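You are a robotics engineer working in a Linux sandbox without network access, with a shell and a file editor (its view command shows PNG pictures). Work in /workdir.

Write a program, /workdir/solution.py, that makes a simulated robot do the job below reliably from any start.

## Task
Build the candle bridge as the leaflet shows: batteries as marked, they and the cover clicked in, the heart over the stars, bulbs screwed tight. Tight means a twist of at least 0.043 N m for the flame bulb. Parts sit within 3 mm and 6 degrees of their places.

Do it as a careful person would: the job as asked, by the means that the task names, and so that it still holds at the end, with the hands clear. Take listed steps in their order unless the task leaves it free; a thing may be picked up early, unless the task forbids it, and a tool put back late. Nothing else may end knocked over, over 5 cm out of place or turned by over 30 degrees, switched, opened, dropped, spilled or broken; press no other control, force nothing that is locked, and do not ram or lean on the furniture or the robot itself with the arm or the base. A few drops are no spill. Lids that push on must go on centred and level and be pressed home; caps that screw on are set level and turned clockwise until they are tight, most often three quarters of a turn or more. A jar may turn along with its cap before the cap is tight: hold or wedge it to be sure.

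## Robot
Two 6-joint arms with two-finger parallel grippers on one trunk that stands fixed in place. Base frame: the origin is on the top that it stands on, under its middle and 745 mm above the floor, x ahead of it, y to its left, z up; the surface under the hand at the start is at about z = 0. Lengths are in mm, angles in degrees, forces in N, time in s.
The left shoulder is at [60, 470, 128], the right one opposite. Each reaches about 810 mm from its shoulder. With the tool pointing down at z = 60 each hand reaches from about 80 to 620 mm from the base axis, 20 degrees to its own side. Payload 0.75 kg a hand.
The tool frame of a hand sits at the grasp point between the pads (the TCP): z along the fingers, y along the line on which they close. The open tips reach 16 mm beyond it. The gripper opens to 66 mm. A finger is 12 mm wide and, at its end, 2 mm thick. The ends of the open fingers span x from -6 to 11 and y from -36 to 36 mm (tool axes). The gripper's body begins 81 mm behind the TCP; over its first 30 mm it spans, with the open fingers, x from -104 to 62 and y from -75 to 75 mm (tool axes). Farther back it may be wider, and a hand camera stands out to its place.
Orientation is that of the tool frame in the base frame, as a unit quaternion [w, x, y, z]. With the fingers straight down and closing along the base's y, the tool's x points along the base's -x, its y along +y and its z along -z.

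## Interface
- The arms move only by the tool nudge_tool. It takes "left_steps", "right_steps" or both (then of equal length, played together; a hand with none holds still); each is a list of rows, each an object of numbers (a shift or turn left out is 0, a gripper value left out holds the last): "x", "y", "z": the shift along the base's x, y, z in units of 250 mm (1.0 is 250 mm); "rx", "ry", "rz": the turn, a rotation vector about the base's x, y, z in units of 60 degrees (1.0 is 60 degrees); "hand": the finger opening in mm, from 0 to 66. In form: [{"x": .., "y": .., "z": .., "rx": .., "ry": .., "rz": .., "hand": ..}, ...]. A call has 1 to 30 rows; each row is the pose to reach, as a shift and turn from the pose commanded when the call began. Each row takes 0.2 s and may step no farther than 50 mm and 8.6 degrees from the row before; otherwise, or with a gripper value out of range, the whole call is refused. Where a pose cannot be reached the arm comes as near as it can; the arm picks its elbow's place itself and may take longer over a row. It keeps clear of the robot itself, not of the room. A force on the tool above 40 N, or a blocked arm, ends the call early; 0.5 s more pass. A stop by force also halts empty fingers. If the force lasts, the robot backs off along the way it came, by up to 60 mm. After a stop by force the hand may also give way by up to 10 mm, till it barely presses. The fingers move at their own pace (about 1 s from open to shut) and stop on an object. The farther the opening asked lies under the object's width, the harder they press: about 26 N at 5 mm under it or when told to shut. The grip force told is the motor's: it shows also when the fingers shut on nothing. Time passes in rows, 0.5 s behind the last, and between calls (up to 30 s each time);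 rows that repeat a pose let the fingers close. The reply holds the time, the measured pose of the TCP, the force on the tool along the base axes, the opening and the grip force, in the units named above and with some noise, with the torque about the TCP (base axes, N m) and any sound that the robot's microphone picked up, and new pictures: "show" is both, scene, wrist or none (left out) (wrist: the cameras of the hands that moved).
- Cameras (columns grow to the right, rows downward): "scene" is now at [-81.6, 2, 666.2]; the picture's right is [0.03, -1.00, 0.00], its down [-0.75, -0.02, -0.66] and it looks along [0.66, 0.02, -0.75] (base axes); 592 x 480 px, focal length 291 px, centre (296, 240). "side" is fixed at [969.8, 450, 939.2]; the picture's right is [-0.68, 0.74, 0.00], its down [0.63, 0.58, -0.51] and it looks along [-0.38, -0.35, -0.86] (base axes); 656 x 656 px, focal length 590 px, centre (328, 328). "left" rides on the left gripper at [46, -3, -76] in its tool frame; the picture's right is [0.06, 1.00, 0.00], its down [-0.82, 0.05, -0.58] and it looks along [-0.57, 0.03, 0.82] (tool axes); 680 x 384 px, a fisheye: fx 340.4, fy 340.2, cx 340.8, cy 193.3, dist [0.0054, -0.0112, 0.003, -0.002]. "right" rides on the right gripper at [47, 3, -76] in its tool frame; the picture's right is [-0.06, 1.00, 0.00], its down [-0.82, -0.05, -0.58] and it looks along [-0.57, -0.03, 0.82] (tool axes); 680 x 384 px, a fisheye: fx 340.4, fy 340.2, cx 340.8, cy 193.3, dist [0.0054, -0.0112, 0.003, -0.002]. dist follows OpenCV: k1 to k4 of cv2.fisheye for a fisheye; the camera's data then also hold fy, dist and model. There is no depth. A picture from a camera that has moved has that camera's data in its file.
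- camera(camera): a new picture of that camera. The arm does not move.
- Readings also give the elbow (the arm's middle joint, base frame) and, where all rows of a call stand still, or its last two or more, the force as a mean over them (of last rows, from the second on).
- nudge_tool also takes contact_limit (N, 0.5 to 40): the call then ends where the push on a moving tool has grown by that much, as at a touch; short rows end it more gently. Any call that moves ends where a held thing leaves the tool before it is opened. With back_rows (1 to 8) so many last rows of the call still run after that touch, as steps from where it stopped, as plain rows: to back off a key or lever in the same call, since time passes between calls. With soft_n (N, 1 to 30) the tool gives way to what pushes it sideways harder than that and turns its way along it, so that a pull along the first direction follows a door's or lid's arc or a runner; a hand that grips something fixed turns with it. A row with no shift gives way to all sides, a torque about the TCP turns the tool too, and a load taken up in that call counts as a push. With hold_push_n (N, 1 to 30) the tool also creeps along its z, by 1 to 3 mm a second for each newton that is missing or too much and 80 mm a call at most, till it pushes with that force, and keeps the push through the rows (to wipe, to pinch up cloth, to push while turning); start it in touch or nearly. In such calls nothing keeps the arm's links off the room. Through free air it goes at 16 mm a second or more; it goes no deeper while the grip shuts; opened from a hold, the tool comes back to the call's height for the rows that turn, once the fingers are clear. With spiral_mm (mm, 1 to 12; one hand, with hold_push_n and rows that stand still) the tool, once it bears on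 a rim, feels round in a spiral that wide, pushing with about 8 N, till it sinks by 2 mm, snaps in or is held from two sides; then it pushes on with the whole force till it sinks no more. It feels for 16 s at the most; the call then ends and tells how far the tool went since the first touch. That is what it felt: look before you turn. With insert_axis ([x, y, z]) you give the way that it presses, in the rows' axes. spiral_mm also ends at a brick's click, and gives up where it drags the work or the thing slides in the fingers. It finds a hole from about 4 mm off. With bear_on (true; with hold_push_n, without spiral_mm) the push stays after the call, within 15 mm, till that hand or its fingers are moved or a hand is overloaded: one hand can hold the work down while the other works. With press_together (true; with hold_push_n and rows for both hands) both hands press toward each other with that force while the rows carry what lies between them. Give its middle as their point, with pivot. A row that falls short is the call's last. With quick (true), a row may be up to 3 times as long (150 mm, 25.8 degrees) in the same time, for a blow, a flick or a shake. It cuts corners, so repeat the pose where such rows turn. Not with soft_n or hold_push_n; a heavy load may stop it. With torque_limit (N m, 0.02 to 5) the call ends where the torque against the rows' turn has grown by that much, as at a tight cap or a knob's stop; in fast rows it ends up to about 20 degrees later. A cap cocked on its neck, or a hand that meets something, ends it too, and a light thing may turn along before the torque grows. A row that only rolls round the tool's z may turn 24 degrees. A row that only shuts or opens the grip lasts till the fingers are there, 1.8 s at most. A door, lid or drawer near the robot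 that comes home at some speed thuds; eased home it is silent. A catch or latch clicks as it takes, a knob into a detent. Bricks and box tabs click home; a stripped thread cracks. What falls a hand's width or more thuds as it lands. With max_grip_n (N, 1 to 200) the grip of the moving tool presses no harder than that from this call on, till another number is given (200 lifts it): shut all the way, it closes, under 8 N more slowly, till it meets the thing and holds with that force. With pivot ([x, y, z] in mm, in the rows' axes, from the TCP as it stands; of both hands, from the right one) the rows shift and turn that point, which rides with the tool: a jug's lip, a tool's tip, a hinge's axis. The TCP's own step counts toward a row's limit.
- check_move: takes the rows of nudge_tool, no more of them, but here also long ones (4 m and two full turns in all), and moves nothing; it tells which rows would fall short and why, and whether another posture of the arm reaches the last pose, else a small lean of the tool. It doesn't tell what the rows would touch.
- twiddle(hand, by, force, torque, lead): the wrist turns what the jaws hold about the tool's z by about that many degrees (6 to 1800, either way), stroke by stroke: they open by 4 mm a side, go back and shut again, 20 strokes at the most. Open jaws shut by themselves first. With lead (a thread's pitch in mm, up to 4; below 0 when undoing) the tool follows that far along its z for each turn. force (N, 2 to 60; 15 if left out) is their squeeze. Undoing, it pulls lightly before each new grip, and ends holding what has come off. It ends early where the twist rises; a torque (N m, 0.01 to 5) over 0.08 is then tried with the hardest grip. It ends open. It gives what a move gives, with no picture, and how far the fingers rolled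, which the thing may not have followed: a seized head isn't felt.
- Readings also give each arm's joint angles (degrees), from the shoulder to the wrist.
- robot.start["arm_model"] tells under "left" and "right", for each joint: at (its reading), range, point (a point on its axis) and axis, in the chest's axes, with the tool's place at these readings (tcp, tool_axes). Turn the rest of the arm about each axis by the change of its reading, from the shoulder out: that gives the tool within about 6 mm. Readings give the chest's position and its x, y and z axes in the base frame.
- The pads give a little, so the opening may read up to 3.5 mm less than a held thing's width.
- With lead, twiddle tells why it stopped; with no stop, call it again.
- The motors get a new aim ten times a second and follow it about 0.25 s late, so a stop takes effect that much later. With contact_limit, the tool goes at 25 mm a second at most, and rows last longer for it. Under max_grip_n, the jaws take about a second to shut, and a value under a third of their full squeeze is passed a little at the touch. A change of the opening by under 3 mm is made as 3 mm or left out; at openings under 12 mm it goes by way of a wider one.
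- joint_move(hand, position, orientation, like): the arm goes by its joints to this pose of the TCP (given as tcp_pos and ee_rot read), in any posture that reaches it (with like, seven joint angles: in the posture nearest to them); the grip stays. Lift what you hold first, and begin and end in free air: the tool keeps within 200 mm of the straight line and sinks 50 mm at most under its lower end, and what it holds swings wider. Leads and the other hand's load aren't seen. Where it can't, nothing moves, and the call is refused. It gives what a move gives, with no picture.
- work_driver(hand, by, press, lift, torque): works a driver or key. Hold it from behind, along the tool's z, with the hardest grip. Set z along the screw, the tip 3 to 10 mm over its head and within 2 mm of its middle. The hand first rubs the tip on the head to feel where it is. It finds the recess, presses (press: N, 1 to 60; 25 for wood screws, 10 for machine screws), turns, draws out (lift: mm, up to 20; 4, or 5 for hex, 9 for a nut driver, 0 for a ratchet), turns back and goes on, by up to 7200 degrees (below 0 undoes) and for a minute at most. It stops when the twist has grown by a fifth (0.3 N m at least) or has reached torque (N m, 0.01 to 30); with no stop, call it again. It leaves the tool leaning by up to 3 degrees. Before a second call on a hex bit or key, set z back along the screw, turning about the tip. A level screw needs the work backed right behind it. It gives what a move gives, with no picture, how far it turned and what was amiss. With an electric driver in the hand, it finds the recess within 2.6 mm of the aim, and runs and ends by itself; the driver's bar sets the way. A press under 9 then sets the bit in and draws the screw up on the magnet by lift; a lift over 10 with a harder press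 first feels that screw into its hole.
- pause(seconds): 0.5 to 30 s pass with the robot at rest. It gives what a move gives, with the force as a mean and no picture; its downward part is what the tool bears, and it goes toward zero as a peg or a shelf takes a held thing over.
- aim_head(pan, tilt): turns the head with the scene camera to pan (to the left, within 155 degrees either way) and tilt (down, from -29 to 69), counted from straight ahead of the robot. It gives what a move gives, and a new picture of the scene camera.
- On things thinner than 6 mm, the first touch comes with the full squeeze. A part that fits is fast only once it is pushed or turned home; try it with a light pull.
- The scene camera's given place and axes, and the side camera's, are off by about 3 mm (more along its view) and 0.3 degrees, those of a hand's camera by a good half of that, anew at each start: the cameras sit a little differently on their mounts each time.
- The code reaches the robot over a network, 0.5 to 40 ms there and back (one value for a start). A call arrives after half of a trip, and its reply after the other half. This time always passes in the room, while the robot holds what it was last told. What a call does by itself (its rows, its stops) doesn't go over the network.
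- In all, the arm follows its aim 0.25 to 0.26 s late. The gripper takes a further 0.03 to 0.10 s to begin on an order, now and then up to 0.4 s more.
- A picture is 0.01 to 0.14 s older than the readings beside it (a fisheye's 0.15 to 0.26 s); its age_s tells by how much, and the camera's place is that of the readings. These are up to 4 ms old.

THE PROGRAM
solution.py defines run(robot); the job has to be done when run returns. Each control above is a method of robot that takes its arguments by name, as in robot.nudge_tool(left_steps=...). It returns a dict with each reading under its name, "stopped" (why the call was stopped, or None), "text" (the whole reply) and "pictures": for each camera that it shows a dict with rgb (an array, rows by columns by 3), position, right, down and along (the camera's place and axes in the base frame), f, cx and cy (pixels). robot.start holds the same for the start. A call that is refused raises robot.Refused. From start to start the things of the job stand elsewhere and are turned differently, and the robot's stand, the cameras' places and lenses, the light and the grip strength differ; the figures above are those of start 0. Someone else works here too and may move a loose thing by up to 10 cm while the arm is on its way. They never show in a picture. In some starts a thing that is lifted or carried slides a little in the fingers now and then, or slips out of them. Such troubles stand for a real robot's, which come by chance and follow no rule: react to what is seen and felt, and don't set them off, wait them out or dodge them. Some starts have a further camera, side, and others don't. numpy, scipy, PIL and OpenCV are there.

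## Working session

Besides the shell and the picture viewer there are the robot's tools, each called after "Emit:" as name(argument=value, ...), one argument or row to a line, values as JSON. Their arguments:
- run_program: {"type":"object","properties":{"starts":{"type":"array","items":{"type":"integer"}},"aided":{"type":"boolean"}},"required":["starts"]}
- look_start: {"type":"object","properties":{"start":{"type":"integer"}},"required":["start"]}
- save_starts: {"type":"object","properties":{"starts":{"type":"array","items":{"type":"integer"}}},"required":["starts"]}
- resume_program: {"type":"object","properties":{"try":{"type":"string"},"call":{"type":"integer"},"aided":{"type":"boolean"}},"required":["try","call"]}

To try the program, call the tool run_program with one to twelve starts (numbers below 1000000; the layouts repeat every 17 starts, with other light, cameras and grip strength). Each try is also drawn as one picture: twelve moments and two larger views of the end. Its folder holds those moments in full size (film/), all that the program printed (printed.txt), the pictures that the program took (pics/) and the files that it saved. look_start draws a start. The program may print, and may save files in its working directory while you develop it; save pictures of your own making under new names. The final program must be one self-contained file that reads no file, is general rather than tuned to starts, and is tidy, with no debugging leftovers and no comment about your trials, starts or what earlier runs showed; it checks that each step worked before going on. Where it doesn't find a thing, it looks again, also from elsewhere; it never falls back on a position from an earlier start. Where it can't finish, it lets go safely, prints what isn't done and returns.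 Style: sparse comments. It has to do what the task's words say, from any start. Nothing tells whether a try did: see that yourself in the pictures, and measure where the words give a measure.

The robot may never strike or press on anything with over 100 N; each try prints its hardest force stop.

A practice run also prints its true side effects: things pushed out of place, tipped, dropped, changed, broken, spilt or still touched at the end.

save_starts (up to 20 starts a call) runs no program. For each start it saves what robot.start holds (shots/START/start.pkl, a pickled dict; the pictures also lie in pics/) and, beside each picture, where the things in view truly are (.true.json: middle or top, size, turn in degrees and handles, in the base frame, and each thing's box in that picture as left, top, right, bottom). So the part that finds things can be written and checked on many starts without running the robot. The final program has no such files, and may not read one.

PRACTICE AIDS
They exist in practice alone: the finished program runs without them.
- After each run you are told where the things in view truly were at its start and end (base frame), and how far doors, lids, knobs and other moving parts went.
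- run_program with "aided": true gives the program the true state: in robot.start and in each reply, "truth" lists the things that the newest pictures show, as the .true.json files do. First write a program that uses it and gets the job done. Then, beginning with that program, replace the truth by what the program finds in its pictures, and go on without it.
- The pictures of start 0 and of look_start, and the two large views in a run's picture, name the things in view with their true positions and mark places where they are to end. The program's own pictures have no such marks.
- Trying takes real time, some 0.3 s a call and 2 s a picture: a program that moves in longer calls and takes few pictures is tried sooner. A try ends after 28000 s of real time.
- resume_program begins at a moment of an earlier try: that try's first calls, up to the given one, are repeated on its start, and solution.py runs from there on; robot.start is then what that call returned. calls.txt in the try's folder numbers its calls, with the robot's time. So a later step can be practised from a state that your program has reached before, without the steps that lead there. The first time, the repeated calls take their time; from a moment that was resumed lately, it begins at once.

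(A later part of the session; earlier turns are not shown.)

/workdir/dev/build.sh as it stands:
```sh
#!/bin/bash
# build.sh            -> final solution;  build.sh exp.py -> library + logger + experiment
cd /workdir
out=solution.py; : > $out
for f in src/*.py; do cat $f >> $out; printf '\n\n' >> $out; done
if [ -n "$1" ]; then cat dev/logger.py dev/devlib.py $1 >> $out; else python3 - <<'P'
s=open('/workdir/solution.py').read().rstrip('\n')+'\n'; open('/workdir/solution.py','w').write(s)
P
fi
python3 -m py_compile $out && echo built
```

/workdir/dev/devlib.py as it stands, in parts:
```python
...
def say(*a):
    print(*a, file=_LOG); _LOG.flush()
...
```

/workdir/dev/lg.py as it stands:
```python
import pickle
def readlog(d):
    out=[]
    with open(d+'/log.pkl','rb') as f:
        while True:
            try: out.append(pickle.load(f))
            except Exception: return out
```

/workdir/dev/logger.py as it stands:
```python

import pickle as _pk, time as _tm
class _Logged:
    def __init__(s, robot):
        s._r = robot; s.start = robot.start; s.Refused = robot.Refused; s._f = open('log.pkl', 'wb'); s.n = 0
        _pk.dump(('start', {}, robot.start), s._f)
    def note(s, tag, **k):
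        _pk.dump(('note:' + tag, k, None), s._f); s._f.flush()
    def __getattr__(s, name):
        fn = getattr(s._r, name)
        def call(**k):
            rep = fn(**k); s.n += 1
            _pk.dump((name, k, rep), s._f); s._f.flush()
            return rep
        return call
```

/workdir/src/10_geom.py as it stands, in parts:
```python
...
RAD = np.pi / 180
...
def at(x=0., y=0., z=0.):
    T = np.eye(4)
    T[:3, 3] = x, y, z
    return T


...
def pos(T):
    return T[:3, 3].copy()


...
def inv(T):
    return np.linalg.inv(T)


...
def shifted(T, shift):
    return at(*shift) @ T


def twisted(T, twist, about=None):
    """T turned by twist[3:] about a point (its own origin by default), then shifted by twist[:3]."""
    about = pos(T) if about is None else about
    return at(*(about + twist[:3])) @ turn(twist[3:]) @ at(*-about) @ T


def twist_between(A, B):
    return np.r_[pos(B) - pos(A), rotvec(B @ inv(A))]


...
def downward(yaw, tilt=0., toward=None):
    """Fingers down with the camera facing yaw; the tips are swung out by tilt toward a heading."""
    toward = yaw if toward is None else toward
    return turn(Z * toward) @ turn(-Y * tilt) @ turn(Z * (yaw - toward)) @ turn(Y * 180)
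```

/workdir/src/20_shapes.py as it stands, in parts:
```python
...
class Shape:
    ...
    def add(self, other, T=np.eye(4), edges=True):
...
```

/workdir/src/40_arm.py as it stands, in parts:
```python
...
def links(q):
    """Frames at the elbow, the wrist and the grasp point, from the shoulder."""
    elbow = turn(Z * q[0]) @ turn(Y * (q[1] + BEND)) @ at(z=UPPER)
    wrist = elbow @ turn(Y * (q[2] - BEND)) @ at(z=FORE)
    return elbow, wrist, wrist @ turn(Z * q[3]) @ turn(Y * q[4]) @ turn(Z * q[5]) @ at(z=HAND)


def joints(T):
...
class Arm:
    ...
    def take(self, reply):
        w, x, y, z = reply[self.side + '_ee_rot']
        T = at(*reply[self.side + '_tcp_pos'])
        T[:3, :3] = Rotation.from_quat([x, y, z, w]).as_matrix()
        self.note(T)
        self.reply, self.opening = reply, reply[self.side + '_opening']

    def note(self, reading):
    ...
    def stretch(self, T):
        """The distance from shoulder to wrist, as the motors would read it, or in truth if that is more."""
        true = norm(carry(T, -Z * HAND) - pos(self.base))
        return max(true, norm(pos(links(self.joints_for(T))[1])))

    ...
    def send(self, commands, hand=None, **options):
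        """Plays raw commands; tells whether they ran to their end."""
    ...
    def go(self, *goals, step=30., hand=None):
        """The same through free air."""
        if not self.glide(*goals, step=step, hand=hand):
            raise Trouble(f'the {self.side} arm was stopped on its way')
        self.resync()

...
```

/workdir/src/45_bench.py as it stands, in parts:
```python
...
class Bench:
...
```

```bash
cd /workdir; cat > dev/k3.py <<'E'
import sys; sys.path.insert(0,'/workdir/dev')
from tools import *
def track(d, side):
    L=readlog(d); st=L[0][2]
    base=at(*np.add(st['arm_model'][side]['point'][1], st['chest position']))
    def rd(r):
        w,x,y,z=r[side+'_ee_rot']; T=at(*r[side+'_tcp_pos']); T[:3,:3]=Rotation.from_quat([x,y,z,w]).as_matrix(); return T
    C=rd(st); out=[]
    for i,(name,k,r) in enumerate(L[1:]):
        if name=='nudge_tool' and side+'_steps' in k:
            rows=[]
            for s in k[side+'_steps']:
                w=np.array([s.get(a,0) for a in ('x','y','z','rx','ry','rz')])*(250,250,250,60,60,60)
                rows.append(joints(inv(base)@twisted(C,w)))
            C=twisted(C,w)
            out.append(dict(i=i+1,qc=np.array(rows),q=joints(inv(base)@rd(r)),C=C,T=rd(r),r=r,k=k))
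    return out,base
if __name__=='__main__':
    o,base=track('runs/006_start0','right')
    print(o[5]['r']['text'])
    pq=None
    for e in o[2:34]:
        qc=e['qc']
        print(e['i'],len(qc),'t %.1f'%e['r']['t'],'qc-q',qc[-1]-e['q'],' dqc',(qc[-1]-pc) if pq is not None else '', 'dq',(e['q']-pq) if pq is not None else '', 'back', (qc[0]-pc)[:3] if pq is not None else '')
        pq=e['q']; pc=qc[-1]
    print(o[10]['q'])
E
python3 dev/k3.py
```

```text
t: 23.7
left_tcp_pos: [311.2, 504.1, 298.1]
left_ee_rot: [-0.004, 0.001, 1.0, 0.0]
left_wrist_force: [0.8, -0.3, 1.8]
left_mean force: [0.43, -0.02, 1.04]
left_torque: [-0.04, 0.08, -0.02]
left_opening: 66.0
left_gripper_force: 0.1
left_joint angles: [-7.7, -18.2, 0.0, 95.5, -0.1, 103.3, -7.8]
left_elbow: [23.0, 464.8, 432.2]
right_tcp_pos: [444.5, -1.7, 69.9]
right_ee_rot: [-0.105, 0.722, -0.678, -0.089]
right_wrist_force: [-10.3, -11.5, -0.5]
right_mean force: [-10.36, -11.36, -1.07]
right_torque: [0.25, -0.12, -0.02]
right_opening: 66.0
right_gripper_force: 0.1
right_joint angles: [47.3, 48.5, 0.0, 45.3, 10.5, 74.2, -48.2]
right_elbow: [238.9, -275.9, 282.0]
right joints allow a turn about the tool's z of: [220.0, -120.0]
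chest position: [0.0, -0.0, 127.8]
chest axes: [[1.0, 0.0, 0.0], [0.0, 1.0, 0.0], [0.0, 0.0, 1.0]]
head pan, tilt: [1.5, 48.4]
9 26 t 17.2 qc-q [ 0.64 -0.84  1.73 -1.07 -2.42 -0.18]  dqc  dq  back 
11 5 t 19.1 qc-q [ 0.92 -0.8   2.29 -1.72 -3.04  0.72]  dqc [  0.97   0.78  10.57  -2.66 -10.74  -0.28] dq [  0.69   0.75  10.    -2.01 -10.11  -1.18] back [ 0.26 -2.03  4.29]
13 8 t 21.6 qc-q [ 0.65 -0.89  1.86 -1.39 -2.74  0.48]  dqc [ 0.32 -0.59  0.62 -0.35 -0.6   0.41] dq [ 0.59 -0.51  1.05 -0.67 -0.9   0.65] back [ 0.02 -2.79  0.15]
14 8 t 23.7 qc-q [ 0.82 -0.35  1.02 -1.25 -2.19  0.68]  dqc [-0.27 -0.14 -0.34  0.36  0.25 -0.3 ] dq [-0.44 -0.68  0.5   0.21 -0.3  -0.49] back [-0.87 -2.32 -1.42]
15 8 t 25.8 qc-q [ 0.67 -0.34  1.05 -1.34 -2.35  0.25]  dqc [ 0.17  0.56 -0.88  0.14  0.58  0.2 ] dq [ 0.31  0.56 -0.92  0.23  0.74  0.62] back [ 0.   -0.05 -2.05]
16 8 t 27.9 qc-q [ 0.76 -0.59  1.61 -1.35 -2.82  0.1 ]  dqc [-0.22  0.23 -0.37 -0.08  0.02 -0.44] dq [-0.3   0.48 -0.92 -0.06  0.49 -0.29] back [-0.81 -0.06 -1.53]
17 8 t 30.0 qc-q [ 0.79 -0.83  1.59 -1.45 -2.65  0.52]  dqc [ 0.09 -0.23  0.5  -0.03 -0.44 -0.13] dq [ 0.05  0.01  0.52  0.07 -0.6  -0.56] back [ 0.01 -2.4   0.15]
18 8 t 32.2 qc-q [ 0.71 -1.08  2.31 -1.32 -3.14  0.24]  dqc [ 0.04 -0.25 -0.01 -0.11  0.18  0.42] dq [ 0.13 -0.01 -0.73 -0.23  0.67  0.7 ] back [ 0.01 -2.36  0.03]
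19 8 t 34.3 qc-q [ 0.62 -0.71  1.74 -1.39 -2.79  0.55]  dqc [ 0.05 -0.21  0.66  0.11 -0.51 -0.13] dq [ 0.14 -0.58  1.23  0.17 -0.86 -0.44] back [ 0.01 -2.38  0.1 ]
20 8 t 36.4 qc-q [ 0.64 -0.35  1.36 -1.41 -2.45  0.27]  dqc [-0.08  0.33 -0.51 -0.07  0.34  0.29] dq [-0.1  -0.02 -0.13 -0.05 -0.01  0.58] back [-0.67 -0.05 -1.67]
21 8 t 38.5 qc-q [ 0.61 -0.37  1.34 -1.34 -2.26  0.39]  dqc [ 0.01  0.35 -0.37 -0.01  0.33 -0.29] dq [ 0.05  0.37 -0.36 -0.08  0.14 -0.42] back [-0.   -0.07 -1.51]
22 8 t 40.6 qc-q [ 0.6  -0.86  1.99 -1.27 -2.72  0.61]  dqc [-0.09 -0.7   1.29  0.12 -0.39 -0.07] dq [-0.09 -0.21  0.64  0.05  0.06 -0.29] back [-0.69 -2.92  0.21]
23 8 t 42.8 qc-q [ 0.56 -0.15  0.9  -1.29 -2.    0.32]  dqc [-0.01 -0.5   0.65  0.06 -0.45  0.22] dq [ 0.03 -1.21  1.75  0.09 -1.17  0.51] back [ 0.01 -2.65  0.09]
24 8 t 44.9 qc-q [ 0.67 -0.57  1.31 -1.32 -2.54  0.41]  dqc [-0.05  0.67 -1.03 -0.    0.67 -0.33] dq [-0.15  1.09 -1.44  0.03  1.21 -0.42] back [-0.64 -0.08 -2.16]
25 8 t 47.0 qc-q [ 0.71 -0.55  1.89 -1.34 -2.84  0.2 ]  dqc [ 0.07  0.15 -0.83 -0.09  0.15  0.23] dq [ 0.03  0.12 -1.42 -0.07  0.45  0.44] back [ 0.01 -0.04 -2.03]
26 6 t 48.7 qc-q [ 0.72 -0.48  1.7  -1.36 -2.64  0.09]  dqc [ 0.04  0.06  0.5   0.   -0.27 -0.2 ] dq [ 0.03 -0.    0.7   0.02 -0.46 -0.08] back [0. 0. 0.]
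27 8 t 50.9 qc-q [ 0.76 -0.79  2.09 -1.43 -2.84  0.52]  dqc [ 0.01  0.03 -0.13 -0.03  0.17 -0.13] dq [-0.04  0.34 -0.52  0.05  0.36 -0.57] back [-0.   -0.07 -1.27]
28 8 t 53.0 qc-q [ 0.5  -0.85  1.4  -1.1  -2.33  0.37]  dqc [ 0.06 -0.45  1.04 -0.05 -0.68  0.34] dq [ 0.32 -0.39  1.73 -0.39 -1.19  0.49] back [ 0.01 -2.65  0.13]
29 8 t 55.1 qc-q [ 0.61 -0.64  2.03 -1.02 -2.8   0.64]  dqc [-0.27 -0.12 -0.57  0.36  0.44 -0.2 ] dq [-0.39 -0.33 -1.2   0.29  0.92 -0.46] back [-0.86 -2.26 -1.72]
30 8 t 57.2 qc-q [ 0.68 -0.42  0.59 -1.3  -1.83  0.27]  dqc [ 0.12  0.27  0.52  0.06 -0.42  0.3 ] dq [ 0.05  0.05  1.96  0.34 -1.39  0.66] back [ 0.01  0.01 -0.04]
31 8 t 59.3 qc-q [ 0.7  -0.61  2.13 -1.21 -2.8   0.41]  dqc [ 0.08  1.71 -4.43 -0.36  2.43 -0.04] dq [ 0.05  1.9  -5.98 -0.45  3.4  -0.17] back [-0.   -0.07 -5.62]
32 8 t 61.5 qc-q [ 0.55 -0.65  2.07 -1.24 -2.64  0.51]  dqc [ 0.04 -0.07  1.29  0.08 -0.85  0.23] dq [ 0.19 -0.03  1.35  0.11 -1.01  0.12] back [ 0.01 -2.35  0.18]
33 8 t 63.6 qc-q [ 0.65 -0.74  1.56 -1.26 -2.55  0.14]  dqc [-0.15 -0.12  0.1  -0.03  0.08  0.07] dq [-0.25 -0.04  0.6  -0.01 -0.01  0.43] back [-0.75 -2.31  0.16]
34 8 t 65.7 qc-q [ 0.46 -0.32  1.06 -1.32 -2.21  0.58]  dqc [ 0.11 -1.54  2.25  0.07 -1.19 -0.65] dq [ 0.31 -1.96  2.75  0.12 -1.53 -1.08] back [ 0.01 -3.74  0.17]
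35 8 t 67.8 qc-q [ 0.77 -0.26  1.12 -1.24 -2.15  0.35]  dqc [-0.19  0.39 -0.46 -0.07  0.34  0.41] dq [-0.5   0.34 -0.51 -0.14  0.28  0.63] back [-0.78 -0.03 -1.64]
36 8 t 69.9 qc-q [ 0.57 -0.89  1.84 -1.09 -2.85  0.11]  dqc [ 0.3   0.05  0.07  0.09  0.04 -0.23] dq [ 0.5   0.69 -0.66 -0.07  0.74  0.01] back [-0.   -0.   -0.01]
39 3 t 77.3 qc-q [ 0.55 -0.91  1.68 -1.13 -2.7   0.45]  dqc [0. 0. 0. 0. 0. 0.] dq [ 0.02  0.01  0.17  0.04 -0.15 -0.34] back [0. 0. 0.]
40 8 t 79.4 qc-q [ 0.69 -0.24  1.26 -1.32 -2.26  0.52]  dqc [-0.18 -0.67  0.75  0.12 -0.73 -0.08] dq [-0.32 -1.34  1.17  0.31 -1.18 -0.15] back [-0.77 -2.81  0.25]
41 8 t 81.5 qc-q [ 0.64 -0.38  0.91 -1.24 -2.2   0.51]  dqc [ 0.12  0.65 -0.58 -0.22  0.61  0.39] dq [ 0.17  0.79 -0.24 -0.3   0.56  0.4 ] back [ 0.   -0.05 -1.71]
42 8 t 83.6 qc-q [ 0.81 -0.42  1.5  -1.54 -2.43  0.76]  dqc [-0.05 -0.16 -0.3   0.08  0.02 -0.  ] dq [-0.22 -0.12 -0.88  0.38  0.24 -0.25] back [-0.64 -2.33 -1.37]
43 8 t 85.8 qc-q [ 0.63 -0.77  1.51 -1.4  -2.47  0.28]  dqc [ 0.17 -0.    0.51 -0.31 -0.18  0.27] dq [ 0.36  0.35  0.49 -0.45 -0.14  0.75] back [ 0.01 -2.18  0.12]
44 6 t 87.5 qc-q [ 0.43 -0.73  2.37 -1.13 -3.01  0.21]  dqc [-0.49  0.74  3.74  0.84 -4.76 -1.62] dq [-0.29  0.7   2.89  0.58 -4.22 -1.54] back [-0.33  0.07  0.66]
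[ 47.64  48.73  44.89  10.64  74.43 -48.08]
```

```bash
cd /workdir; cat > dev/k4.py <<'E'
import sys; sys.path.insert(0,'/workdir/dev')
from k3 import *
def jac(q):
    T=links(q)[2]
    return np.array([twist_between(T,links(q+d*1e-3)[2])*1e3 for d in np.eye(6)]).T
def tau(e,side):
    r=e['r']; F=np.array(r.get(side+'_mean force',r[side+'_wrist_force'])); M=np.array(r[side+'_torque'])
    J=jac(e['q']); return J[:3].T@F/RAD/1000+J[3:].T@M
if __name__=='__main__':
    o,base=track('runs/006_start0','right')
    A=[]
    for e in o[3:33]:
        t=tau(e,'right'); d=e['qc'][-1]-e['q']
        print(e['i'],'tau',t,'qc-q',d,'T-C',twist_between(e['C'],e['T']))
        A.append(np.r_[t,d])
    A=np.array(A); print([round(np.corrcoef(A[:,j],A[:,6+j])[0,1],2) for j in range(6)]); print(A.std(0))
E
python3 dev/k4.py; python3 - <<'E'
import sys; sys.path.insert(0,'/workdir/dev')
from lg import *
L=readlog('/workdir/runs/006_start0'); print(L[0][2]['text'][:3000])
E
```

```text
11 tau [-0.44 -2.07 -1.34  0.08 -0.21  0.02] qc-q [ 0.92 -0.8   2.29 -1.72 -3.04  0.72] T-C [ 1.23 -3.89  3.97  0.05  2.12  0.18]
13 tau [-0.09 -1.   -0.76  0.08 -0.16 -0.03] qc-q [ 0.65 -0.89  1.86 -1.39 -2.74  0.48] T-C [-0.56 -3.33  0.43 -0.35  2.09  0.16]
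14 tau [ 0.46  1.27  3.37 -0.01  2.78 -0.01] qc-q [ 0.82 -0.35  1.02 -1.25 -2.19  0.68] T-C [ 0.75 -5.37  1.49 -0.26  1.75  0.11]
15 tau [ 0.19  0.71  2.64 -0.01  2.48  0.06] qc-q [ 0.67 -0.34  1.05 -1.34 -2.35  0.25] T-C [-0.95 -4.53  1.75 -0.29  2.01 -0.11]
16 tau [-0.13 -0.72  0.53  0.03  1.09  0.05] qc-q [ 0.76 -0.59  1.61 -1.35 -2.82  0.1 ] T-C [-0.26 -4.88  2.02 -0.38  2.18 -0.26]
17 tau [ 0.45  1.53  3.7  -0.06  3.05 -0.03] qc-q [ 0.79 -0.83  1.59 -1.45 -2.65  0.52] T-C [ 0.04 -4.73 -0.5  -0.4   2.2   0.07]
18 tau [ 0.59  2.06  4.46 -0.05  3.64  0.03] qc-q [ 0.71 -1.08  2.31 -1.32 -3.14  0.24] T-C [ 0.05 -3.86  0.78 -0.48  2.19 -0.03]
19 tau [ 0.26  0.76  2.4  -0.04  2.04  0.03] qc-q [ 0.62 -0.71  1.74 -1.39 -2.79  0.55] T-C [-1.05 -3.51  1.56 -0.34  2.06  0.28]
20 tau [ 0.12 -0.93  0.37  0.11  0.95  0.02] qc-q [ 0.64 -0.35  1.36 -1.41 -2.45  0.27] T-C [-0.86 -3.56  3.34 -0.09  1.94 -0.06]
21 tau [-0.11 -1.81 -0.75  0.06  0.29  0.01] qc-q [ 0.61 -0.37  1.34 -1.34 -2.26  0.39] T-C [-0.58 -3.11  3.22 -0.03  1.75  0.06]
22 tau [-0.37 -1.87 -2.    0.12 -1.01  0.02] qc-q [ 0.6  -0.86  1.99 -1.27 -2.72  0.61] T-C [-0.26 -2.84  1.52 -0.29  1.84  0.36]
23 tau [-0.22 -1.78 -1.53  0.15 -0.51  0.02] qc-q [ 0.56 -0.15  0.9  -1.29 -2.    0.32] T-C [-1.14 -3.26  3.01 -0.04  1.71 -0.01]
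24 tau [ 0.63  1.61  3.85 -0.    3.12  0.02] qc-q [ 0.67 -0.57  1.31 -1.32 -2.54  0.41] T-C [-0.93 -4.4   0.69 -0.4   2.08  0.07]
25 tau [-0.21 -2.11 -1.46  0.16 -0.3   0.01] qc-q [ 0.71 -0.55  1.89 -1.34 -2.84  0.2 ] T-C [ 0.08 -3.83  4.17 -0.16  1.93 -0.1 ]
26 tau [-0.07 -1.51 -0.38  0.06  0.51  0.  ] qc-q [ 0.72 -0.48  1.7  -1.36 -2.64  0.09] T-C [ 0.16 -3.77  3.88 -0.09  1.94 -0.28]
27 tau [ 0.1  -0.78  0.4   0.1   0.95  0.04] qc-q [ 0.76 -0.79  2.09 -1.43 -2.84  0.52] T-C [ 0.66 -3.6   2.88 -0.13  1.95  0.13]
28 tau [-0.44 -2.03 -2.69  0.13 -1.64  0.  ] qc-q [ 0.5  -0.85  1.4  -1.1  -2.33  0.37] T-C [-1.22 -3.22 -1.71 -0.55  1.9   0.16]
29 tau [ 0.1  -1.36 -0.24  0.18  0.54  0.01] qc-q [ 0.61 -0.64  2.03 -1.02 -2.8   0.64] T-C [ 0.42 -3.43  3.9  -0.32  1.52  0.42]
30 tau [-0.57 -1.67 -2.47  0.06 -1.59  0.02] qc-q [ 0.68 -0.42  0.59 -1.3  -1.83  0.27] T-C [-0.77 -4.67 -1.48 -0.32  2.   -0.21]
31 tau [ 0.04 -1.46 -0.34  0.12  0.54 -0.03] qc-q [ 0.7  -0.61  2.13 -1.21 -2.8   0.41] T-C [ 0.83 -3.71  4.82 -0.11  1.63  0.13]
32 tau [-0.07 -1.83 -0.99  0.15 -0.08  0.  ] qc-q [ 0.55 -0.65  2.07 -1.24 -2.64  0.51] T-C [-0.21 -2.25  4.17 -0.04  1.59  0.32]
33 tau [ 0.25  1.44  3.62 -0.1   3.09  0.06] qc-q [ 0.65 -0.74  1.56 -1.26 -2.55  0.14] T-C [-0.52 -4.07  0.33 -0.39  2.05 -0.15]
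34 tau [-0.03 -1.69 -0.97  0.13 -0.1  -0.01] qc-q [ 0.46 -0.32  1.06 -1.32 -2.21  0.58] T-C [-2.28 -2.75  2.08 -0.18  1.8   0.38]
35 tau [-0.26 -2.16 -1.71  0.11 -0.6   0.02] qc-q [ 0.77 -0.26  1.12 -1.24 -2.15  0.35] T-C [ 0.72 -4.67  3.03 -0.09  1.69 -0.15]
36 tau [-0.27 -1.66 -1.74  0.08 -0.9  -0.02] qc-q [ 0.57 -0.89  1.84 -1.09 -2.85  0.11] T-C [-0.86 -3.87  0.08 -0.63  2.05 -0.05]
39 tau [-0.11 -0.2   0.26 -0.02  0.34  0.04] qc-q [ 0.55 -0.91  1.68 -1.13 -2.7   0.45] T-C [-1.16 -3.77 -0.92 -0.64  2.01  0.27]
40 tau [-0.16 -2.02 -1.1   0.18  0.03  0.02] qc-q [ 0.69 -0.24  1.26 -1.32 -2.26  0.52] T-C [ 0.09 -3.82  4.06 -0.    1.66  0.11]
41 tau [ 0.25 -0.16  1.17  0.01  1.34 -0.01] qc-q [ 0.64 -0.38  0.91 -1.24 -2.2   0.51] T-C [-0.99 -4.59  0.54 -0.38  1.9   0.13]
42 tau [-0.12 -2.16 -1.59  0.15 -0.46  0.02] qc-q [ 0.81 -0.42  1.5  -1.54 -2.43  0.76] T-C [ 0.56 -4.04  3.6   0.06  1.83  0.25]
43 tau [0.95 2.1  4.49 0.04 3.57 0.04] qc-q [ 0.63 -0.77  1.51 -1.4  -2.47  0.28] T-C [-0.91 -3.41 -0.11 -0.31  2.11 -0.04]
[np.float64(0.09), np.float64(-0.31), np.float64(0.03), np.float64(0.11), np.float64(-0.22), np.float64(-0.25)]
[0.34 1.42 2.17 0.08 1.52 0.02 0.1  0.24 0.44 0.13 0.31 0.18]
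t: 0.0
left_tcp_pos: [311.1, 280.2, 311.7]
left_ee_rot: [-0.005, 0.001, 1.0, 0.005]
left_wrist_force: [0.0, -0.2, -1.2]
left_torque: [-0.05, 0.01, -0.02]
left_opening: 66.0
left_gripper_force: 0.0
left_joint angles: [37.1, -6.0, 0.0, 80.8, -0.1, 106.0, 37.0]
left_elbow: [82.2, 453.1, 433.2]
right_tcp_pos: [288.4, -10.3, 223.5]
right_ee_rot: [-0.004, -0.002, 1.0, -0.008]
right_wrist_force: [-1.4, -0.6, -0.9]
right_torque: [0.04, 0.01, 0.01]
right_opening: 66.0
right_gripper_force: 0.0
right_joint angles: [63.6, 38.3, 0.0, 32.8, 0.1, 109.8, 63.3]
right_elbow: [164.0, -262.0, 325.9]
chest position: [0.0, -0.0, 127.8]
chest axes: [[1.0, 0.0, 0.0], [0.0, 1.0, 0.0], [0.0, 0.0, 1.0]]
head pan, tilt: [1.5, 48.4]
```

```bash
cd /workdir; cat > dev/x2.py <<'E'
def run(robot):
    robot = _Logged(robot); b = Bench(robot); arm = b.right
    b.left.go(at(310, 500, 300) @ downward(0), step=45.)
    def jm(T):
        q = Rotation.from_matrix(T[:3, :3]).as_quat()
        r = robot.joint_move(hand='right', position=pos(T).tolist(), orientation=[q[3], *q[:3]]); arm.take(r); arm.command = T; say(r['text'][:300])
    def mv(*offs, T=None):
        arm.send([shifted(T, o) for o in offs]); 
        say('  ', np.array(offs[-1]).round(2), (twist_between(arm.command, arm.pose)).round(2).tolist(), (joints(inv(arm.base) @ arm.command) - arm.q).round(2).tolist())
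    for name, T in (('far', at(445, 0, 130) @ downward(93, 18)), ('near', at(450, -220, 130) @ downward(0))):
        say(name, arm.stretch(T)); robot.note(name); jm(T); o = np.zeros(3)
        say('zero'); [mv(o, o, T=T) for _ in range(4)]
        say('updown one call'); [mv(*[Z * h for h in (8, 16, 16, 12, 8, 5, 2.5, 1, 0, 0, 0)], T=T) for _ in range(6)]
        say('zero'); [mv(o, o, T=T) for _ in range(3)]
        say('z steps'); [mv(-Z * h, -Z * h, T=T) for h in np.arange(1, 8) * .7]
        say('z up steps'); [mv(-Z * h, -Z * h, T=T) for h in 4.9 - np.arange(1, 12) * 1.]
        say('x steps'); [mv(Z * 6.1 + X * h, Z * 6.1 + X * h, T=T) for h in np.r_[np.arange(1, 7) * .5, 3 - np.arange(1, 9) * .5]]
        say('y steps'); [mv(Z * 6.1 - X + Y * h, Z * 6.1 - X + Y * h, T=T) for h in np.r_[np.arange(1, 7) * -.5, -3 + np.arange(1, 9) * .5]]
E
dev/build.sh dev/x2.py
```

```text
built
```

Emit:
run_program(
  starts=[0],
)

```text
start 0: the program ran to its end; ended at 137 s after 121 calls; force stops 0; side effects: none; picture: runs/007_start0/film.png
truly, at the start (base frame, mm): candle plinth middle [472.0, 70.0, 21.0], turned 94.0 degrees; stepped arch middle [475.0, -346.0, 101.0], turned -179.0 degrees; drip ring middle [590.0, 308.0, 10.0], turned 90.0 degrees; candle sleeve middle [590.0, 383.0, 37.0], turned 90.0 degrees; drip ring middle [526.0, 308.0, 10.0], turned 90.0 degrees; candle sleeve middle [526.0, 383.0, 37.0], turned 90.0 degrees; drip ring middle [462.0, 309.0, 10.0], turned 90.0 degrees; candle sleeve middle [462.0, 384.0, 37.0], turned 90.0 degrees; drip ring middle [398.0, 309.0, 10.0], turned 90.0 degrees; candle sleeve middle [398.0, 384.0, 37.0], turned 90.0 degrees; drip ring middle [334.0, 309.0, 10.0], turned 90.0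 degrees; candle sleeve middle [334.0, 384.0, 37.0], turned 90.0 degrees; blue battery middle [589.0, -185.0, 17.0], turned 91.0 degrees; blue battery middle [519.0, -185.0, 17.0], turned 91.0 degrees; blue battery middle [449.0, -186.0, 17.0], turned 91.0 degrees; battery cover middle [474.0, -269.0, 15.0], turned -179.0 degrees
truly, at the end (base frame, mm): candle plinth middle [472.0, 70.0, 21.0], turned 94.0 degrees; stepped arch middle [475.0, -346.0, 101.0], turned -179.0 degrees; drip ring middle [590.0, 308.0, 10.0], turned 90.0 degrees; candle sleeve middle [590.0, 383.0, 37.0], turned 90.0 degrees; drip ring middle [526.0, 308.0, 10.0], turned 90.0 degrees; candle sleeve middle [526.0, 383.0, 37.0], turned 90.0 degrees; drip ring middle [462.0, 309.0, 10.0], turned 90.0 degrees; candle sleeve middle [462.0, 384.0, 37.0], turned 90.0 degrees; drip ring middle [398.0, 309.0, 10.0], turned 90.0 degrees; candle sleeve middle [398.0, 384.0, 37.0], turned 90.0 degrees; drip ring middle [334.0, 309.0, 10.0], turned 90.0 degrees; candle sleeve middle [334.0, 384.0, 37.0], turned 90.0 degrees; blue battery middle [589.0, -185.0, 17.0], turned 91.0 degrees; blue battery middle [519.0, -185.0, 17.0], turned 91.0 degrees; blue battery middle [449.0, -186.0, 17.0], turned 91.0 degrees; battery cover middle [474.0, -269.0, 15.0], turned -179.0 degrees
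```

```bash
cd /workdir; cut -c1-200 runs/007_start0/notes.txt | grep -v "^left\|^right\|^t:"
```

```text
far 595.318326695379
zero
   [0. 0. 0.] [-1.5, -2.0, -9.7, -1.26, 0.98, -0.05] [-0.03, -0.83, -0.06, 0.18, -0.67, -0.21]
   [0. 0. 0.] [-1.4, -1.9, -9.7, -1.26, 0.98, -0.05] [-0.03, -0.9, 0.08, 0.18, -0.73, -0.22]
   [0. 0. 0.] [-1.4, -1.9, -9.8, -1.26, 0.98, -0.05] [-0.03, -0.89, 0.05, 0.18, -0.71, -0.22]
   [0. 0. 0.] [-1.3, -1.9, -9.9, -1.26, 0.98, -0.05] [-0.02, -0.92, 0.08, 0.18, -0.72, -0.21]
updown one call
   [0. 0. 0.] [-0.9, -1.5, -22.4, -2.11, 1.76, 0.08] [-0.02, -2.54, 0.9, 0.18, -1.09, -0.17]
   [0. 0. 0.] [-1.1, -1.8, -24.3, -2.19, 1.86, -0.07] [-0.01, -2.42, 0.32, 0.19, -0.74, -0.23]
   [0. 0. 0.] [-0.7, -1.2, -22.6, -2.02, 1.7, -0.1] [-0.03, -2.47, 0.72, 0.2, -0.84, -0.3]
   [0. 0. 0.] [-1.2, -1.9, -25.0, -2.11, 1.94, -0.06] [0.02, -2.31, -0.04, 0.06, -0.5, -0.14]
   [0. 0. 0.] [-1.4, -1.7, -25.9, -2.19, 1.83, 0.09] [-0.04, -2.3, -0.21, 0.17, -0.35, -0.01]
   [0. 0. 0.] [-0.7, -1.2, -21.5, -1.77, 1.62, -0.03] [0.01, -2.12, 0.22, 0.06, -0.48, -0.12]
zero
   [0. 0. 0.] [-0.7, -1.2, -21.4, -1.77, 1.62, -0.03] [0.01, -2.13, 0.25, 0.06, -0.5, -0.12]
   [0. 0. 0.] [-0.7, -1.2, -21.3, -1.7, 1.55, -0.12] [0.01, -1.93, -0.13, 0.07, -0.22, -0.16]
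   [0. 0. 0.] [-0.7, -1.2, -21.2, -1.7, 1.55, -0.12] [0.01, -1.93, -0.1, 0.07, -0.24, -0.17]
z steps
   [-0.  -0.  -0.7] [-1.1, -1.7, -24.1, -2.02, 1.7, -0.1] [-0.02, -2.08, -0.32, 0.19, -0.22, -0.15]
   [-0.  -0.  -1.4] [-1.0, -1.7, -23.2, -2.02, 1.7, -0.1] [-0.02, -2.17, 0.03, 0.19, -0.47, -0.2]
   [-0.  -0.  -2.1] [-1.0, -1.8, -24.0, -2.02, 1.7, -0.1] [-0.01, -2.11, -0.24, 0.18, -0.27, -0.15]
   [-0.  -0.  -2.8] [-1.0, -1.8, -23.1, -1.95, 1.78, -0.08] [0.03, -2.16, 0.02, 0.07, -0.47, -0.16]
   [-0.  -0.  -3.5] [-0.9, -1.7, -22.5, -1.95, 1.78, -0.08] [0.03, -2.27, 0.34, 0.07, -0.68, -0.21]
   [-0.  -0.  -4.2] [-0.9, -1.7, -22.8, -1.95, 1.78, -0.08] [0.03, -2.27, 0.28, 0.07, -0.62, -0.19]
   [-0.  -0.  -4.9] [-0.9, -1.6, -21.9, -1.95, 1.78, -0.08] [0.02, -2.35, 0.61, 0.08, -0.86, -0.26]
z up steps
   [-0.  -0.  -3.9] [-0.8, -1.6, -22.6, -1.86, 1.71, -0.1] [0.03, -2.15, 0.08, 0.07, -0.43, -0.16]
   [-0.  -0.  -2.9] [-0.9, -1.6, -23.1, -1.86, 1.71, -0.1] [0.02, -2.08, -0.16, 0.07, -0.27, -0.13]
   [-0.  -0.  -1.9] [-0.4, -0.9, -18.8, -1.52, 1.36, 0.09] [0.02, -1.94, 0.35, 0.05, -0.46, 0.01]
   [-0.  -0.  -0.9] [-0.7, -1.2, -19.6, -1.61, 1.44, 0.11] [0.02, -1.87, 0.07, 0.05, -0.38, 0.05]
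   [0.  0.  0.1] [-0.4, -1.1, -18.9, -1.52, 1.36, 0.09] [0.03, -1.83, 0.13, 0.05, -0.35, 0.05]
   [0.  0.  1.1] [-0.4, -1.1, -19.7, -1.52, 1.36, 0.09] [0.03, -1.77, -0.15, 0.04, -0.15, 0.1]
   [0.  0.  2.1] [-0.8, -1.3, -18.0, -1.69, 1.51, 0.12] [0.02, -2.06, 0.76, 0.05, -0.98, -0.08]
   [0.  0.  3.1] [-1.0, -1.4, -18.8, -1.69, 1.51, 0.12] [0.01, -1.88, 0.26, 0.05, -0.66, -0.01]
   [0.  0.  4.1] [-0.5, -1.1, -14.8, -1.43, 1.29, 0.0] [0.02, -1.79, 0.81, 0.05, -0.94, -0.18]
   [0.  0.  5.1] [-0.5, -1.1, -15.7, -1.35, 1.22, -0.01] [0.02, -1.48, 0.05, 0.05, -0.37, -0.07]
   [0.  0.  6.1] [-0.6, -1.2, -16.7, -1.43, 1.29, 0.0] [0.02, -1.53, -0.04, 0.05, -0.36, -0.05]
x steps
   [0.5 0.  6.1] [-1.1, -1.2, -16.5, -1.43, 1.29, 0.0] [-0.01, -1.36, -0.34, 0.05, -0.23, -0.06]
   [1.  0.  6.1] [-1.2, -0.6, -12.9, -1.18, 1.03, 0.12] [-0.06, -1.22, 0.06, 0.06, -0.41, -0.02]
   [1.5 0.  6.1] [-1.7, -0.6, -12.5, -1.18, 1.03, 0.12] [-0.1, -1.06, -0.18, 0.06, -0.34, -0.04]
   [2.  0.  6.1] [-2.2, -0.6, -12.4, -1.18, 1.03, 0.12] [-0.13, -0.86, -0.53, 0.07, -0.17, -0.04]
   [2.5 0.  6.1] [-2.3, -0.3, -9.4, -1.02, 0.85, 0.26] [-0.16, -0.8, -0.1, 0.07, -0.44, 0.01]
   [3.  0.  6.1] [-2.2, -0.6, -9.7, -1.03, 0.86, 0.18] [-0.14, -0.67, -0.4, 0.08, -0.28, -0.01]
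   [2.5 0.  6.1] [-2.1, -1.2, -14.5, -1.36, 1.2, 0.07] [-0.09, -0.91, -0.81, 0.07, -0.09, -0.03]
   [2.  0.  6.1] [-1.6, -1.3, -15.0, -1.36, 1.2, 0.07] [-0.04, -1.04, -0.67, 0.06, -0.11, 0.01]
   [1.5 0.  6.1] [-1.2, -1.2, -15.0, -1.36, 1.2, 0.07] [-0.02, -1.24, -0.27, 0.06, -0.3, -0.01]
   [1.  0.  6.1] [-0.8, -1.4, -14.3, -1.36, 1.2, 0.07] [0.02, -1.38, 0.13, 0.05, -0.57, -0.03]
   [0.5 0.  6.1] [-0.3, -1.3, -14.1, -1.36, 1.2, 0.07] [0.05, -1.64, 0.66, 0.05, -0.84, -0.06]
   [0.  0.  6.1] [0.2, -1.3, -14.1, -1.36, 1.2, 0.07] [0.09, -1.83, 1.03, 0.04, -1.02, -0.07]
   [-0.5  0.   6.1] [0.4, -1.6, -17.6, -1.61, 1.46, -0.05] [0.12, -2.13, 0.96, 0.04, -0.99, -0.15]
   [-1.   0.   6.1] [0.9, -1.6, -17.4, -1.61, 1.46, -0.05] [0.16, -2.33, 1.39, 0.04, -1.22, -0.17]
y steps
   [-1.  -0.5  6.1] [0.8, -1.3, -19.7, -1.62, 1.47, -0.14] [0.12, -2.22, 0.73, 0.06, -0.67, -0.16]
   [-1.  -1.   6.1] [0.7, -0.8, -19.6, -1.62, 1.47, -0.14] [0.08, -2.38, 1.05, 0.07, -0.82, -0.24]
   [-1.  -1.5  6.1] [0.2, -0.9, -24.1, -2.03, 1.86, -0.07] [0.06, -2.91, 1.26, 0.07, -1.07, -0.26]
   [-1.  -2.   6.1] [0.1, -0.8, -24.8, -2.03, 1.86, -0.07] [0.04, -2.86, 1.02, 0.07, -0.89, -0.23]
   [-1.  -2.5  6.1] [-0.4, -0.8, -26.4, -2.11, 1.94, -0.06] [0.0, -2.78, 0.58, 0.07, -0.63, -0.19]
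   [-1.  -3.   6.1] [-0.5, -0.3, -26.1, -2.11, 1.94, -0.06] [-0.04, -2.94, 0.94, 0.08, -0.82, -0.28]
   [-1.  -2.5  6.1] [-0.5, -0.8, -25.9, -2.11, 1.94, -0.06] [-0.0, -2.78, 0.66, 0.07, -0.72, -0.22]
   [-1.  -2.   6.1] [-0.4, -1.4, -25.3, -2.11, 1.94, -0.06] [0.05, -2.63, 0.5, 0.06, -0.71, -0.17]
   [-1.  -1.5  6.1] [0.0, -1.0, -22.5, -1.7, 1.55, -0.12] [0.04, -2.06, -0.11, 0.07, -0.11, -0.1]
   [-1.  -1.   6.1] [0.4, -1.2, -20.3, -1.61, 1.46, -0.05] [0.09, -2.07, 0.31, 0.05, -0.41, -0.05]
   [-1.  -0.5  6.1] [0.4, -1.6, -19.9, -1.61, 1.46, -0.05] [0.12, -1.94, 0.15, 0.04, -0.39, -0.01]
   [-1.   0.   6.1] [0.7, -1.5, -16.1, -1.35, 1.22, -0.01] [0.14, -1.73, 0.44, 0.03, -0.54, 0.01]
   [-1.   0.5  6.1] [0.9, -2.0, -14.0, -1.26, 1.14, -0.02] [0.19, -1.56, 0.5, 0.02, -0.66, 0.02]
   [-1.   1.   6.1] [0.9, -2.4, -13.9, -1.26, 1.14, -0.02] [0.22, -1.4, 0.23, 0.01, -0.56, 0.08]
near 505.335146214866
zero
   [0. 0. 0.] [-2.0, -0.1, -15.2, -1.15, 1.72, 0.23] [-0.14, -1.7, -0.29, 0.04, -0.07, 0.08]
   [0. 0. 0.] [-2.1, -0.2, -15.1, -1.15, 1.72, 0.23] [-0.14, -1.67, -0.32, 0.04, -0.07, 0.09]
   [0. 0. 0.] [-2.1, -0.2, -15.0, -1.15, 1.72, 0.23] [-0.14, -1.66, -0.31, 0.04, -0.09, 0.09]
   [0. 0. 0.] [-2.1, -0.3, -14.9, -1.15, 1.72, 0.23] [-0.13, -1.65, -0.32, 0.04, -0.1, 0.1]
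updown one call
   [0. 0. 0.] [-0.6, 0.1, -10.5, -0.92, 1.26, 0.11] [-0.09, -1.4, 0.16, 0.09, -0.31, 0.01]
   [0. 0. 0.] [-1.1, -0.2, -10.3, -1.03, 1.26, 0.11] [-0.13, -1.32, 0.07, 0.19, -0.37, -0.05]
   [0. 0. 0.] [-1.9, -0.4, -12.5, -1.03, 1.37, -0.0] [-0.14, -1.32, -0.36, 0.12, -0.03, -0.16]
   [0. 0. 0.] [-0.8, -0.1, -9.1, -0.92, 1.15, -0.0] [-0.11, -1.22, 0.15, 0.15, -0.39, -0.14]
   [0. 0. 0.] [-0.9, -0.2, -9.7, -0.8, 1.15, -0.0] [-0.06, -1.18, -0.04, 0.06, -0.18, -0.07]
   [0. 0. 0.] [-1.3, -0.5, -9.8, -0.92, 1.15, -0.0] [-0.1, -1.12, -0.14, 0.15, -0.19, -0.13]
zero
   [0. 0. 0.] [-1.4, -0.6, -9.8, -0.92, 1.15, -0.0] [-0.1, -1.1, -0.19, 0.15, -0.18, -0.13]
   [0. 0. 0.] [-1.4, -0.6, -9.8, -0.92, 1.15, -0.0] [-0.1, -1.1, -0.19, 0.15, -0.18, -0.13]
   [0. 0. 0.] [-1.5, -0.6, -9.9, -0.92, 1.15, -0.0] [-0.1, -1.08, -0.23, 0.15, -0.15, -0.13]
z steps
   [-0.  -0.  -0.7] [-1.5, -0.7, -9.2, -0.92, 1.15, -0.0] [-0.09, -1.05, -0.15, 0.15, -0.26, -0.12]
   [-0.  -0.  -1.4] [-1.6, -0.9, -9.7, -0.92, 1.15, -0.0] [-0.08, -1.03, -0.27, 0.15, -0.16, -0.11]
   [-0.  -0.  -2.1] [-1.7, -1.0, -9.0, -0.92, 1.15, -0.0] [-0.07, -0.98, -0.22, 0.15, -0.26, -0.1]
   [-0.  -0.  -2.8] [-1.8, -1.0, -8.4, -0.92, 1.15, -0.0] [-0.08, -0.94, -0.16, 0.15, -0.36, -0.11]
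   [-0.  -0.  -3.5] [-1.5, -0.8, -8.0, -0.8, 1.15, -0.0] [-0.04, -0.95, -0.06, 0.06, -0.38, -0.05]
   [-0.  -0.  -4.2] [-1.2, -0.6, -7.4, -0.8, 1.03, -0.0] [-0.07, -0.94, 0.03, 0.12, -0.39, -0.09]
   [-0.  -0.  -4.9] [-1.2, -0.5, -6.8, -0.8, 1.03, -0.0] [-0.08, -0.92, 0.13, 0.12, -0.5, -0.1]
z up steps
   [-0.  -0.  -3.9] [-1.2, -0.5, -7.9, -0.8, 1.03, -0.0] [-0.08, -0.97, -0.02, 0.12, -0.31, -0.1]
   [-0.  -0.  -2.9] [-1.2, -0.5, -8.9, -0.8, 1.03, -0.0] [-0.08, -1.01, -0.15, 0.12, -0.14, -0.1]
   [-0.  -0.  -1.9] [-1.2, -0.5, -9.8, -0.8, 1.03, -0.0] [-0.08, -1.04, -0.28, 0.12, 0.01, -0.1]
   [-0.  -0.  -0.9] [-1.2, -0.5, -10.7, -0.8, 1.03, -0.0] [-0.08, -1.07, -0.4, 0.12, 0.17, -0.1]
   [0.  0.  0.1] [-1.6, -0.8, -11.6, -0.92, 1.03, -0.0] [-0.12, -1.05, -0.61, 0.22, 0.3, -0.16]
   [0.  0.  1.1] [-2.0, -1.0, -12.2, -0.92, 1.15, -0.0] [-0.09, -1.05, -0.73, 0.15, 0.32, -0.12]
   [0.  0.  2.1] [-2.2, -1.3, -11.9, -1.03, 1.26, -0.0] [-0.09, -1.07, -0.64, 0.19, 0.09, -0.13]
   [0.  0.  3.1] [-2.3, -1.2, -12.3, -1.03, 1.26, -0.0] [-0.11, -1.08, -0.71, 0.19, 0.17, -0.14]
   [0.  0.  4.1] [-2.4, -1.2, -12.9, -1.03, 1.26, -0.0] [-0.12, -1.08, -0.82, 0.19, 0.28, -0.15]
   [0.  0.  5.1] [-2.2, -1.1, -12.8, -1.03, 1.37, -0.0] [-0.09, -1.18, -0.64, 0.13, 0.11, -0.11]
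   [0.  0.  6.1] [-2.1, -1.1, -13.1, -1.15, 1.37, -0.0] [-0.12, -1.25, -0.6, 0.22, 0.07, -0.16]
x steps
   [0.5 0.  6.1] [-2.5, -1.0, -12.9, -1.03, 1.37, -0.0] [-0.12, -1.14, -0.73, 0.13, 0.15, -0.14]
   [1.  0.  6.1] [-3.0, -1.0, -12.7, -1.03, 1.26, -0.0] [-0.18, -0.98, -0.94, 0.19, 0.3, -0.21]
   [1.5 0.  6.1] [-3.4, -1.0, -12.6, -1.03, 1.26, -0.0] [-0.2, -0.9, -1.03, 0.19, 0.32, -0.24]
   [2.  0.  6.1] [-3.3, -1.6, -12.3, -1.03, 1.26, 0.11] [-0.13, -0.84, -1.07, 0.19, 0.3, -0.05]
   [2.5 0.  6.1] [-3.5, -1.0, -11.8, -0.92, 1.26, -0.0] [-0.17, -0.81, -1.02, 0.09, 0.28, -0.18]
   [3.  0.  6.1] [-3.4, -0.6, -10.8, -0.92, 1.15, -0.0] [-0.23, -0.76, -0.9, 0.15, 0.2, -0.26]
   [2.5 0.  6.1] [-2.8, -0.6, -10.6, -0.8, 1.15, -0.0] [-0.15, -0.82, -0.78, 0.06, 0.2, -0.16]
   [2.  0.  6.1] [-2.2, -0.6, -10.6, -0.8, 1.03, -0.0] [-0.14, -0.85, -0.72, 0.12, 0.27, -0.16]
   [1.5 0.  6.1] [-1.7, -0.6, -10.5, -0.8, 1.03, -0.0] [-0.1, -0.93, -0.58, 0.12, 0.21, -0.12]
   [1.  0.  6.1] [-1.2, -0.6, -10.5, -0.8, 1.03, -0.0] [-0.07, -1.02, -0.44, 0.12, 0.16, -0.09]
   [0.5 0.  6.1] [-0.8, -0.6, -10.4, -0.8, 1.03, -0.0] [-0.04, -1.08, -0.32, 0.12, 0.1, -0.06]
   [0.  0.  6.1] [-0.3, -0.6, -10.4, -0.8, 1.03, -0.0] [-0.01, -1.17, -0.19, 0.12, 0.06, -0.03]
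   [-0.5  0.   6.1] [0.1, -0.7, -10.4, -0.8, 1.03, -0.0] [0.03, -1.22, -0.1, 0.12, 0.02, 0.01]
   [-1.   0.   6.1] [0.5, -0.7, -10.4, -0.8, 1.15, -0.0] [0.08, -1.36, 0.11, 0.06, -0.15, 0.07]
y steps
   [-1.  -0.5  6.1] [-0.7, -1.0, -11.7, -1.03, 1.26, -0.0] [-0.02, -1.33, -0.2, 0.19, -0.09, -0.06]
   [-1.  -1.   6.1] [-0.9, -0.6, -12.0, -1.03, 1.26, -0.0] [-0.08, -1.35, -0.22, 0.19, -0.05, -0.11]
   [-1.  -1.5  6.1] [-1.0, -0.2, -12.0, -1.03, 1.26, -0.0] [-0.13, -1.38, -0.18, 0.19, -0.06, -0.16]
   [-1.  -2.   6.1] [-1.0, 0.2, -12.0, -1.03, 1.26, -0.0] [-0.17, -1.42, -0.11, 0.19, -0.08, -0.2]
   [-1.  -2.5  6.1] [-1.6, 0.2, -12.8, -1.15, 1.37, -0.0] [-0.22, -1.46, -0.21, 0.22, -0.11, -0.26]
   [-1.  -3.   6.1] [-1.7, 0.7, -12.7, -1.15, 1.37, -0.0] [-0.28, -1.49, -0.14, 0.22, -0.14, -0.32]
   [-1.  -2.5  6.1] [-1.9, 0.0, -13.4, -1.15, 1.37, -0.0] [-0.22, -1.41, -0.4, 0.22, 0.04, -0.26]
   [-1.  -2.   6.1] [-1.9, -0.5, -13.3, -1.15, 1.37, -0.0] [-0.17, -1.36, -0.47, 0.22, 0.05, -0.21]
   [-1.  -1.5  6.1] [-1.9, -1.0, -13.2, -1.15, 1.37, -0.0] [-0.12, -1.3, -0.54, 0.22, 0.06, -0.16]
   [-1.  -1.   6.1] [-1.9, -1.6, -13.0, -1.15, 1.37, -0.0] [-0.06, -1.22, -0.62, 0.23, 0.07, -0.1]
   [-1.  -0.5  6.1] [-1.8, -2.0, -12.8, -1.15, 1.37, -0.0] [-0.01, -1.19, -0.63, 0.22, 0.05, -0.05]
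   [-1.   0.   6.1] [-1.8, -2.5, -12.7, -1.15, 1.37, -0.0] [0.04, -1.13, -0.7, 0.22, 0.06, 0.0]
   [-1.   0.5  6.1] [-1.7, -2.9, -12.5, -1.03, 1.26, -0.0] [0.11, -0.99, -0.89, 0.19, 0.26, 0.07]
   [-1.   1.   6.1] [-1.9, -2.8, -11.7, -1.03, 1.26, -0.11] [0.08, -0.93, -0.82, 0.19, 0.13, -0.06]
```

```bash
cd /workdir; cat > dev/k5.py <<'E'
import sys; sys.path.insert(0,'/workdir/dev')
from k3 import *
L=readlog('runs/007_start0'); st=L[0][2]; side='right'
print(st['arm_model'][side])
base=at(*np.add(st['arm_model'][side]['point'][1], st['chest position']))
def rd(r):
    w,x,y,z=r[side+'_ee_rot']; T=at(*r[side+'_tcp_pos']); T[:3,:3]=Rotation.from_quat([x,y,z,w]).as_matrix(); return T
D=[];E=[];P=[]
for n,k,r in L:
    if r and side+'_ee_rot' in r:
        a=np.array(r[side+'_joint angles'])[[0,1,3,4,5,6]]; q=joints(inv(base)@rd(r))
        D.append(np.r_[a-q]); e,w,t=links(a); E.append(pos(base@e)-r[side+'_elbow']); P.append(twist_between(base@t,rd(r)))
for A in (D,E,P):
    A=np.array(A); print(A[5:55].mean(0),A[5:55].std(0)); print(A[70:].mean(0),A[70:].std(0))
print(L[5][2]['right_joint angles'],L[5][2]['right_ee_rot'],L[5][2]['right_tcp_pos'],L[5][2]['right_elbow'])
p=st['pictures']['right']; print({k:v for k,v in p.items() if k!='rgb'})
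E
python3 dev/k5.py
```

```text
{'at': [63.55, 38.34, 0.0, 32.83, 0.06, 109.82, 63.34], 'range': [[-175.0, 175.0], [-104.0, 70.0], [0.0, 0.0], [2.0, 178.0], [-175.0, 175.0], [-105.0, 126.0], [-175.0, 175.0]], 'point': [[60.0, -470.0, -48.0], [60.0, -470.0, 0.0], [60.0, -470.0, 0.0], [163.7, -261.5, 198.4], [248.0, -92.1, 262.9], [290.1, -7.3, 295.2], [289.2, -8.9, 190.5]], 'axis': [[0.0, 0.0, 1.0], [-0.8954, 0.4453, 0.0], [0.0, 0.0, 0.0], [-0.8954, 0.4453, 0.0], [0.4215, 0.8475, 0.3227], [-0.8955, 0.445, 0.001], [-0.0086, -0.0152, -0.9998]], 'slides': [False, False, False, False, False, False, False], 'tcp': [288.5, -10.3, 95.5], 'tool_axes': [[-1.0, -0.0033, 0.0079], [-0.0034, 0.9999, -0.0151], [-0.0078, -0.0152, -0.9999]]}
[ 0.01  0.12 -0.12 -0.04  0.03 -0.05] [0.04 0.11 0.22 0.04 0.14 0.05]
[-0.03  0.11 -0.09  0.06  0.03 -0.09] [0.04 0.04 0.08 0.05 0.08 0.03]
[ 0.14  0.15 -0.52] [0.24 0.31 0.3 ]
[ 0.44  0.24 -0.36] [0.34 0.39 0.32]
[-0.16 -0.11  0.56  0.04  0.03 -0.06] [0.3  0.26 0.3  0.05 0.04 0.06]
[-0.27 -0.14  0.46 -0.02 -0.07 -0.05] [0.21 0.27 0.31 0.04 0.06 0.05]
[46.5, 50.2, 0.0, 32.7, 12.8, 86.2, -46.0] [-0.094, 0.716, -0.682, -0.112] [443.6, -1.9, 120.3] [244.9, -274.9, 274.1]
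{'position': array([241.7,  -6.7, 300.3]), 'right': array([ 0.06,  1.  , -0.02]), 'down': array([ 0.82, -0.04,  0.57]), 'along': array([ 0.57, -0.04, -0.82]), 'f': 340.4, 'cx': 340.8, 'cy': 193.3, 'fy': 340.2, 'dist': array([ 0.01, -0.01,  0.  , -0.  ]), 'model': 'fisheye', 'age_s': 0.191}
```

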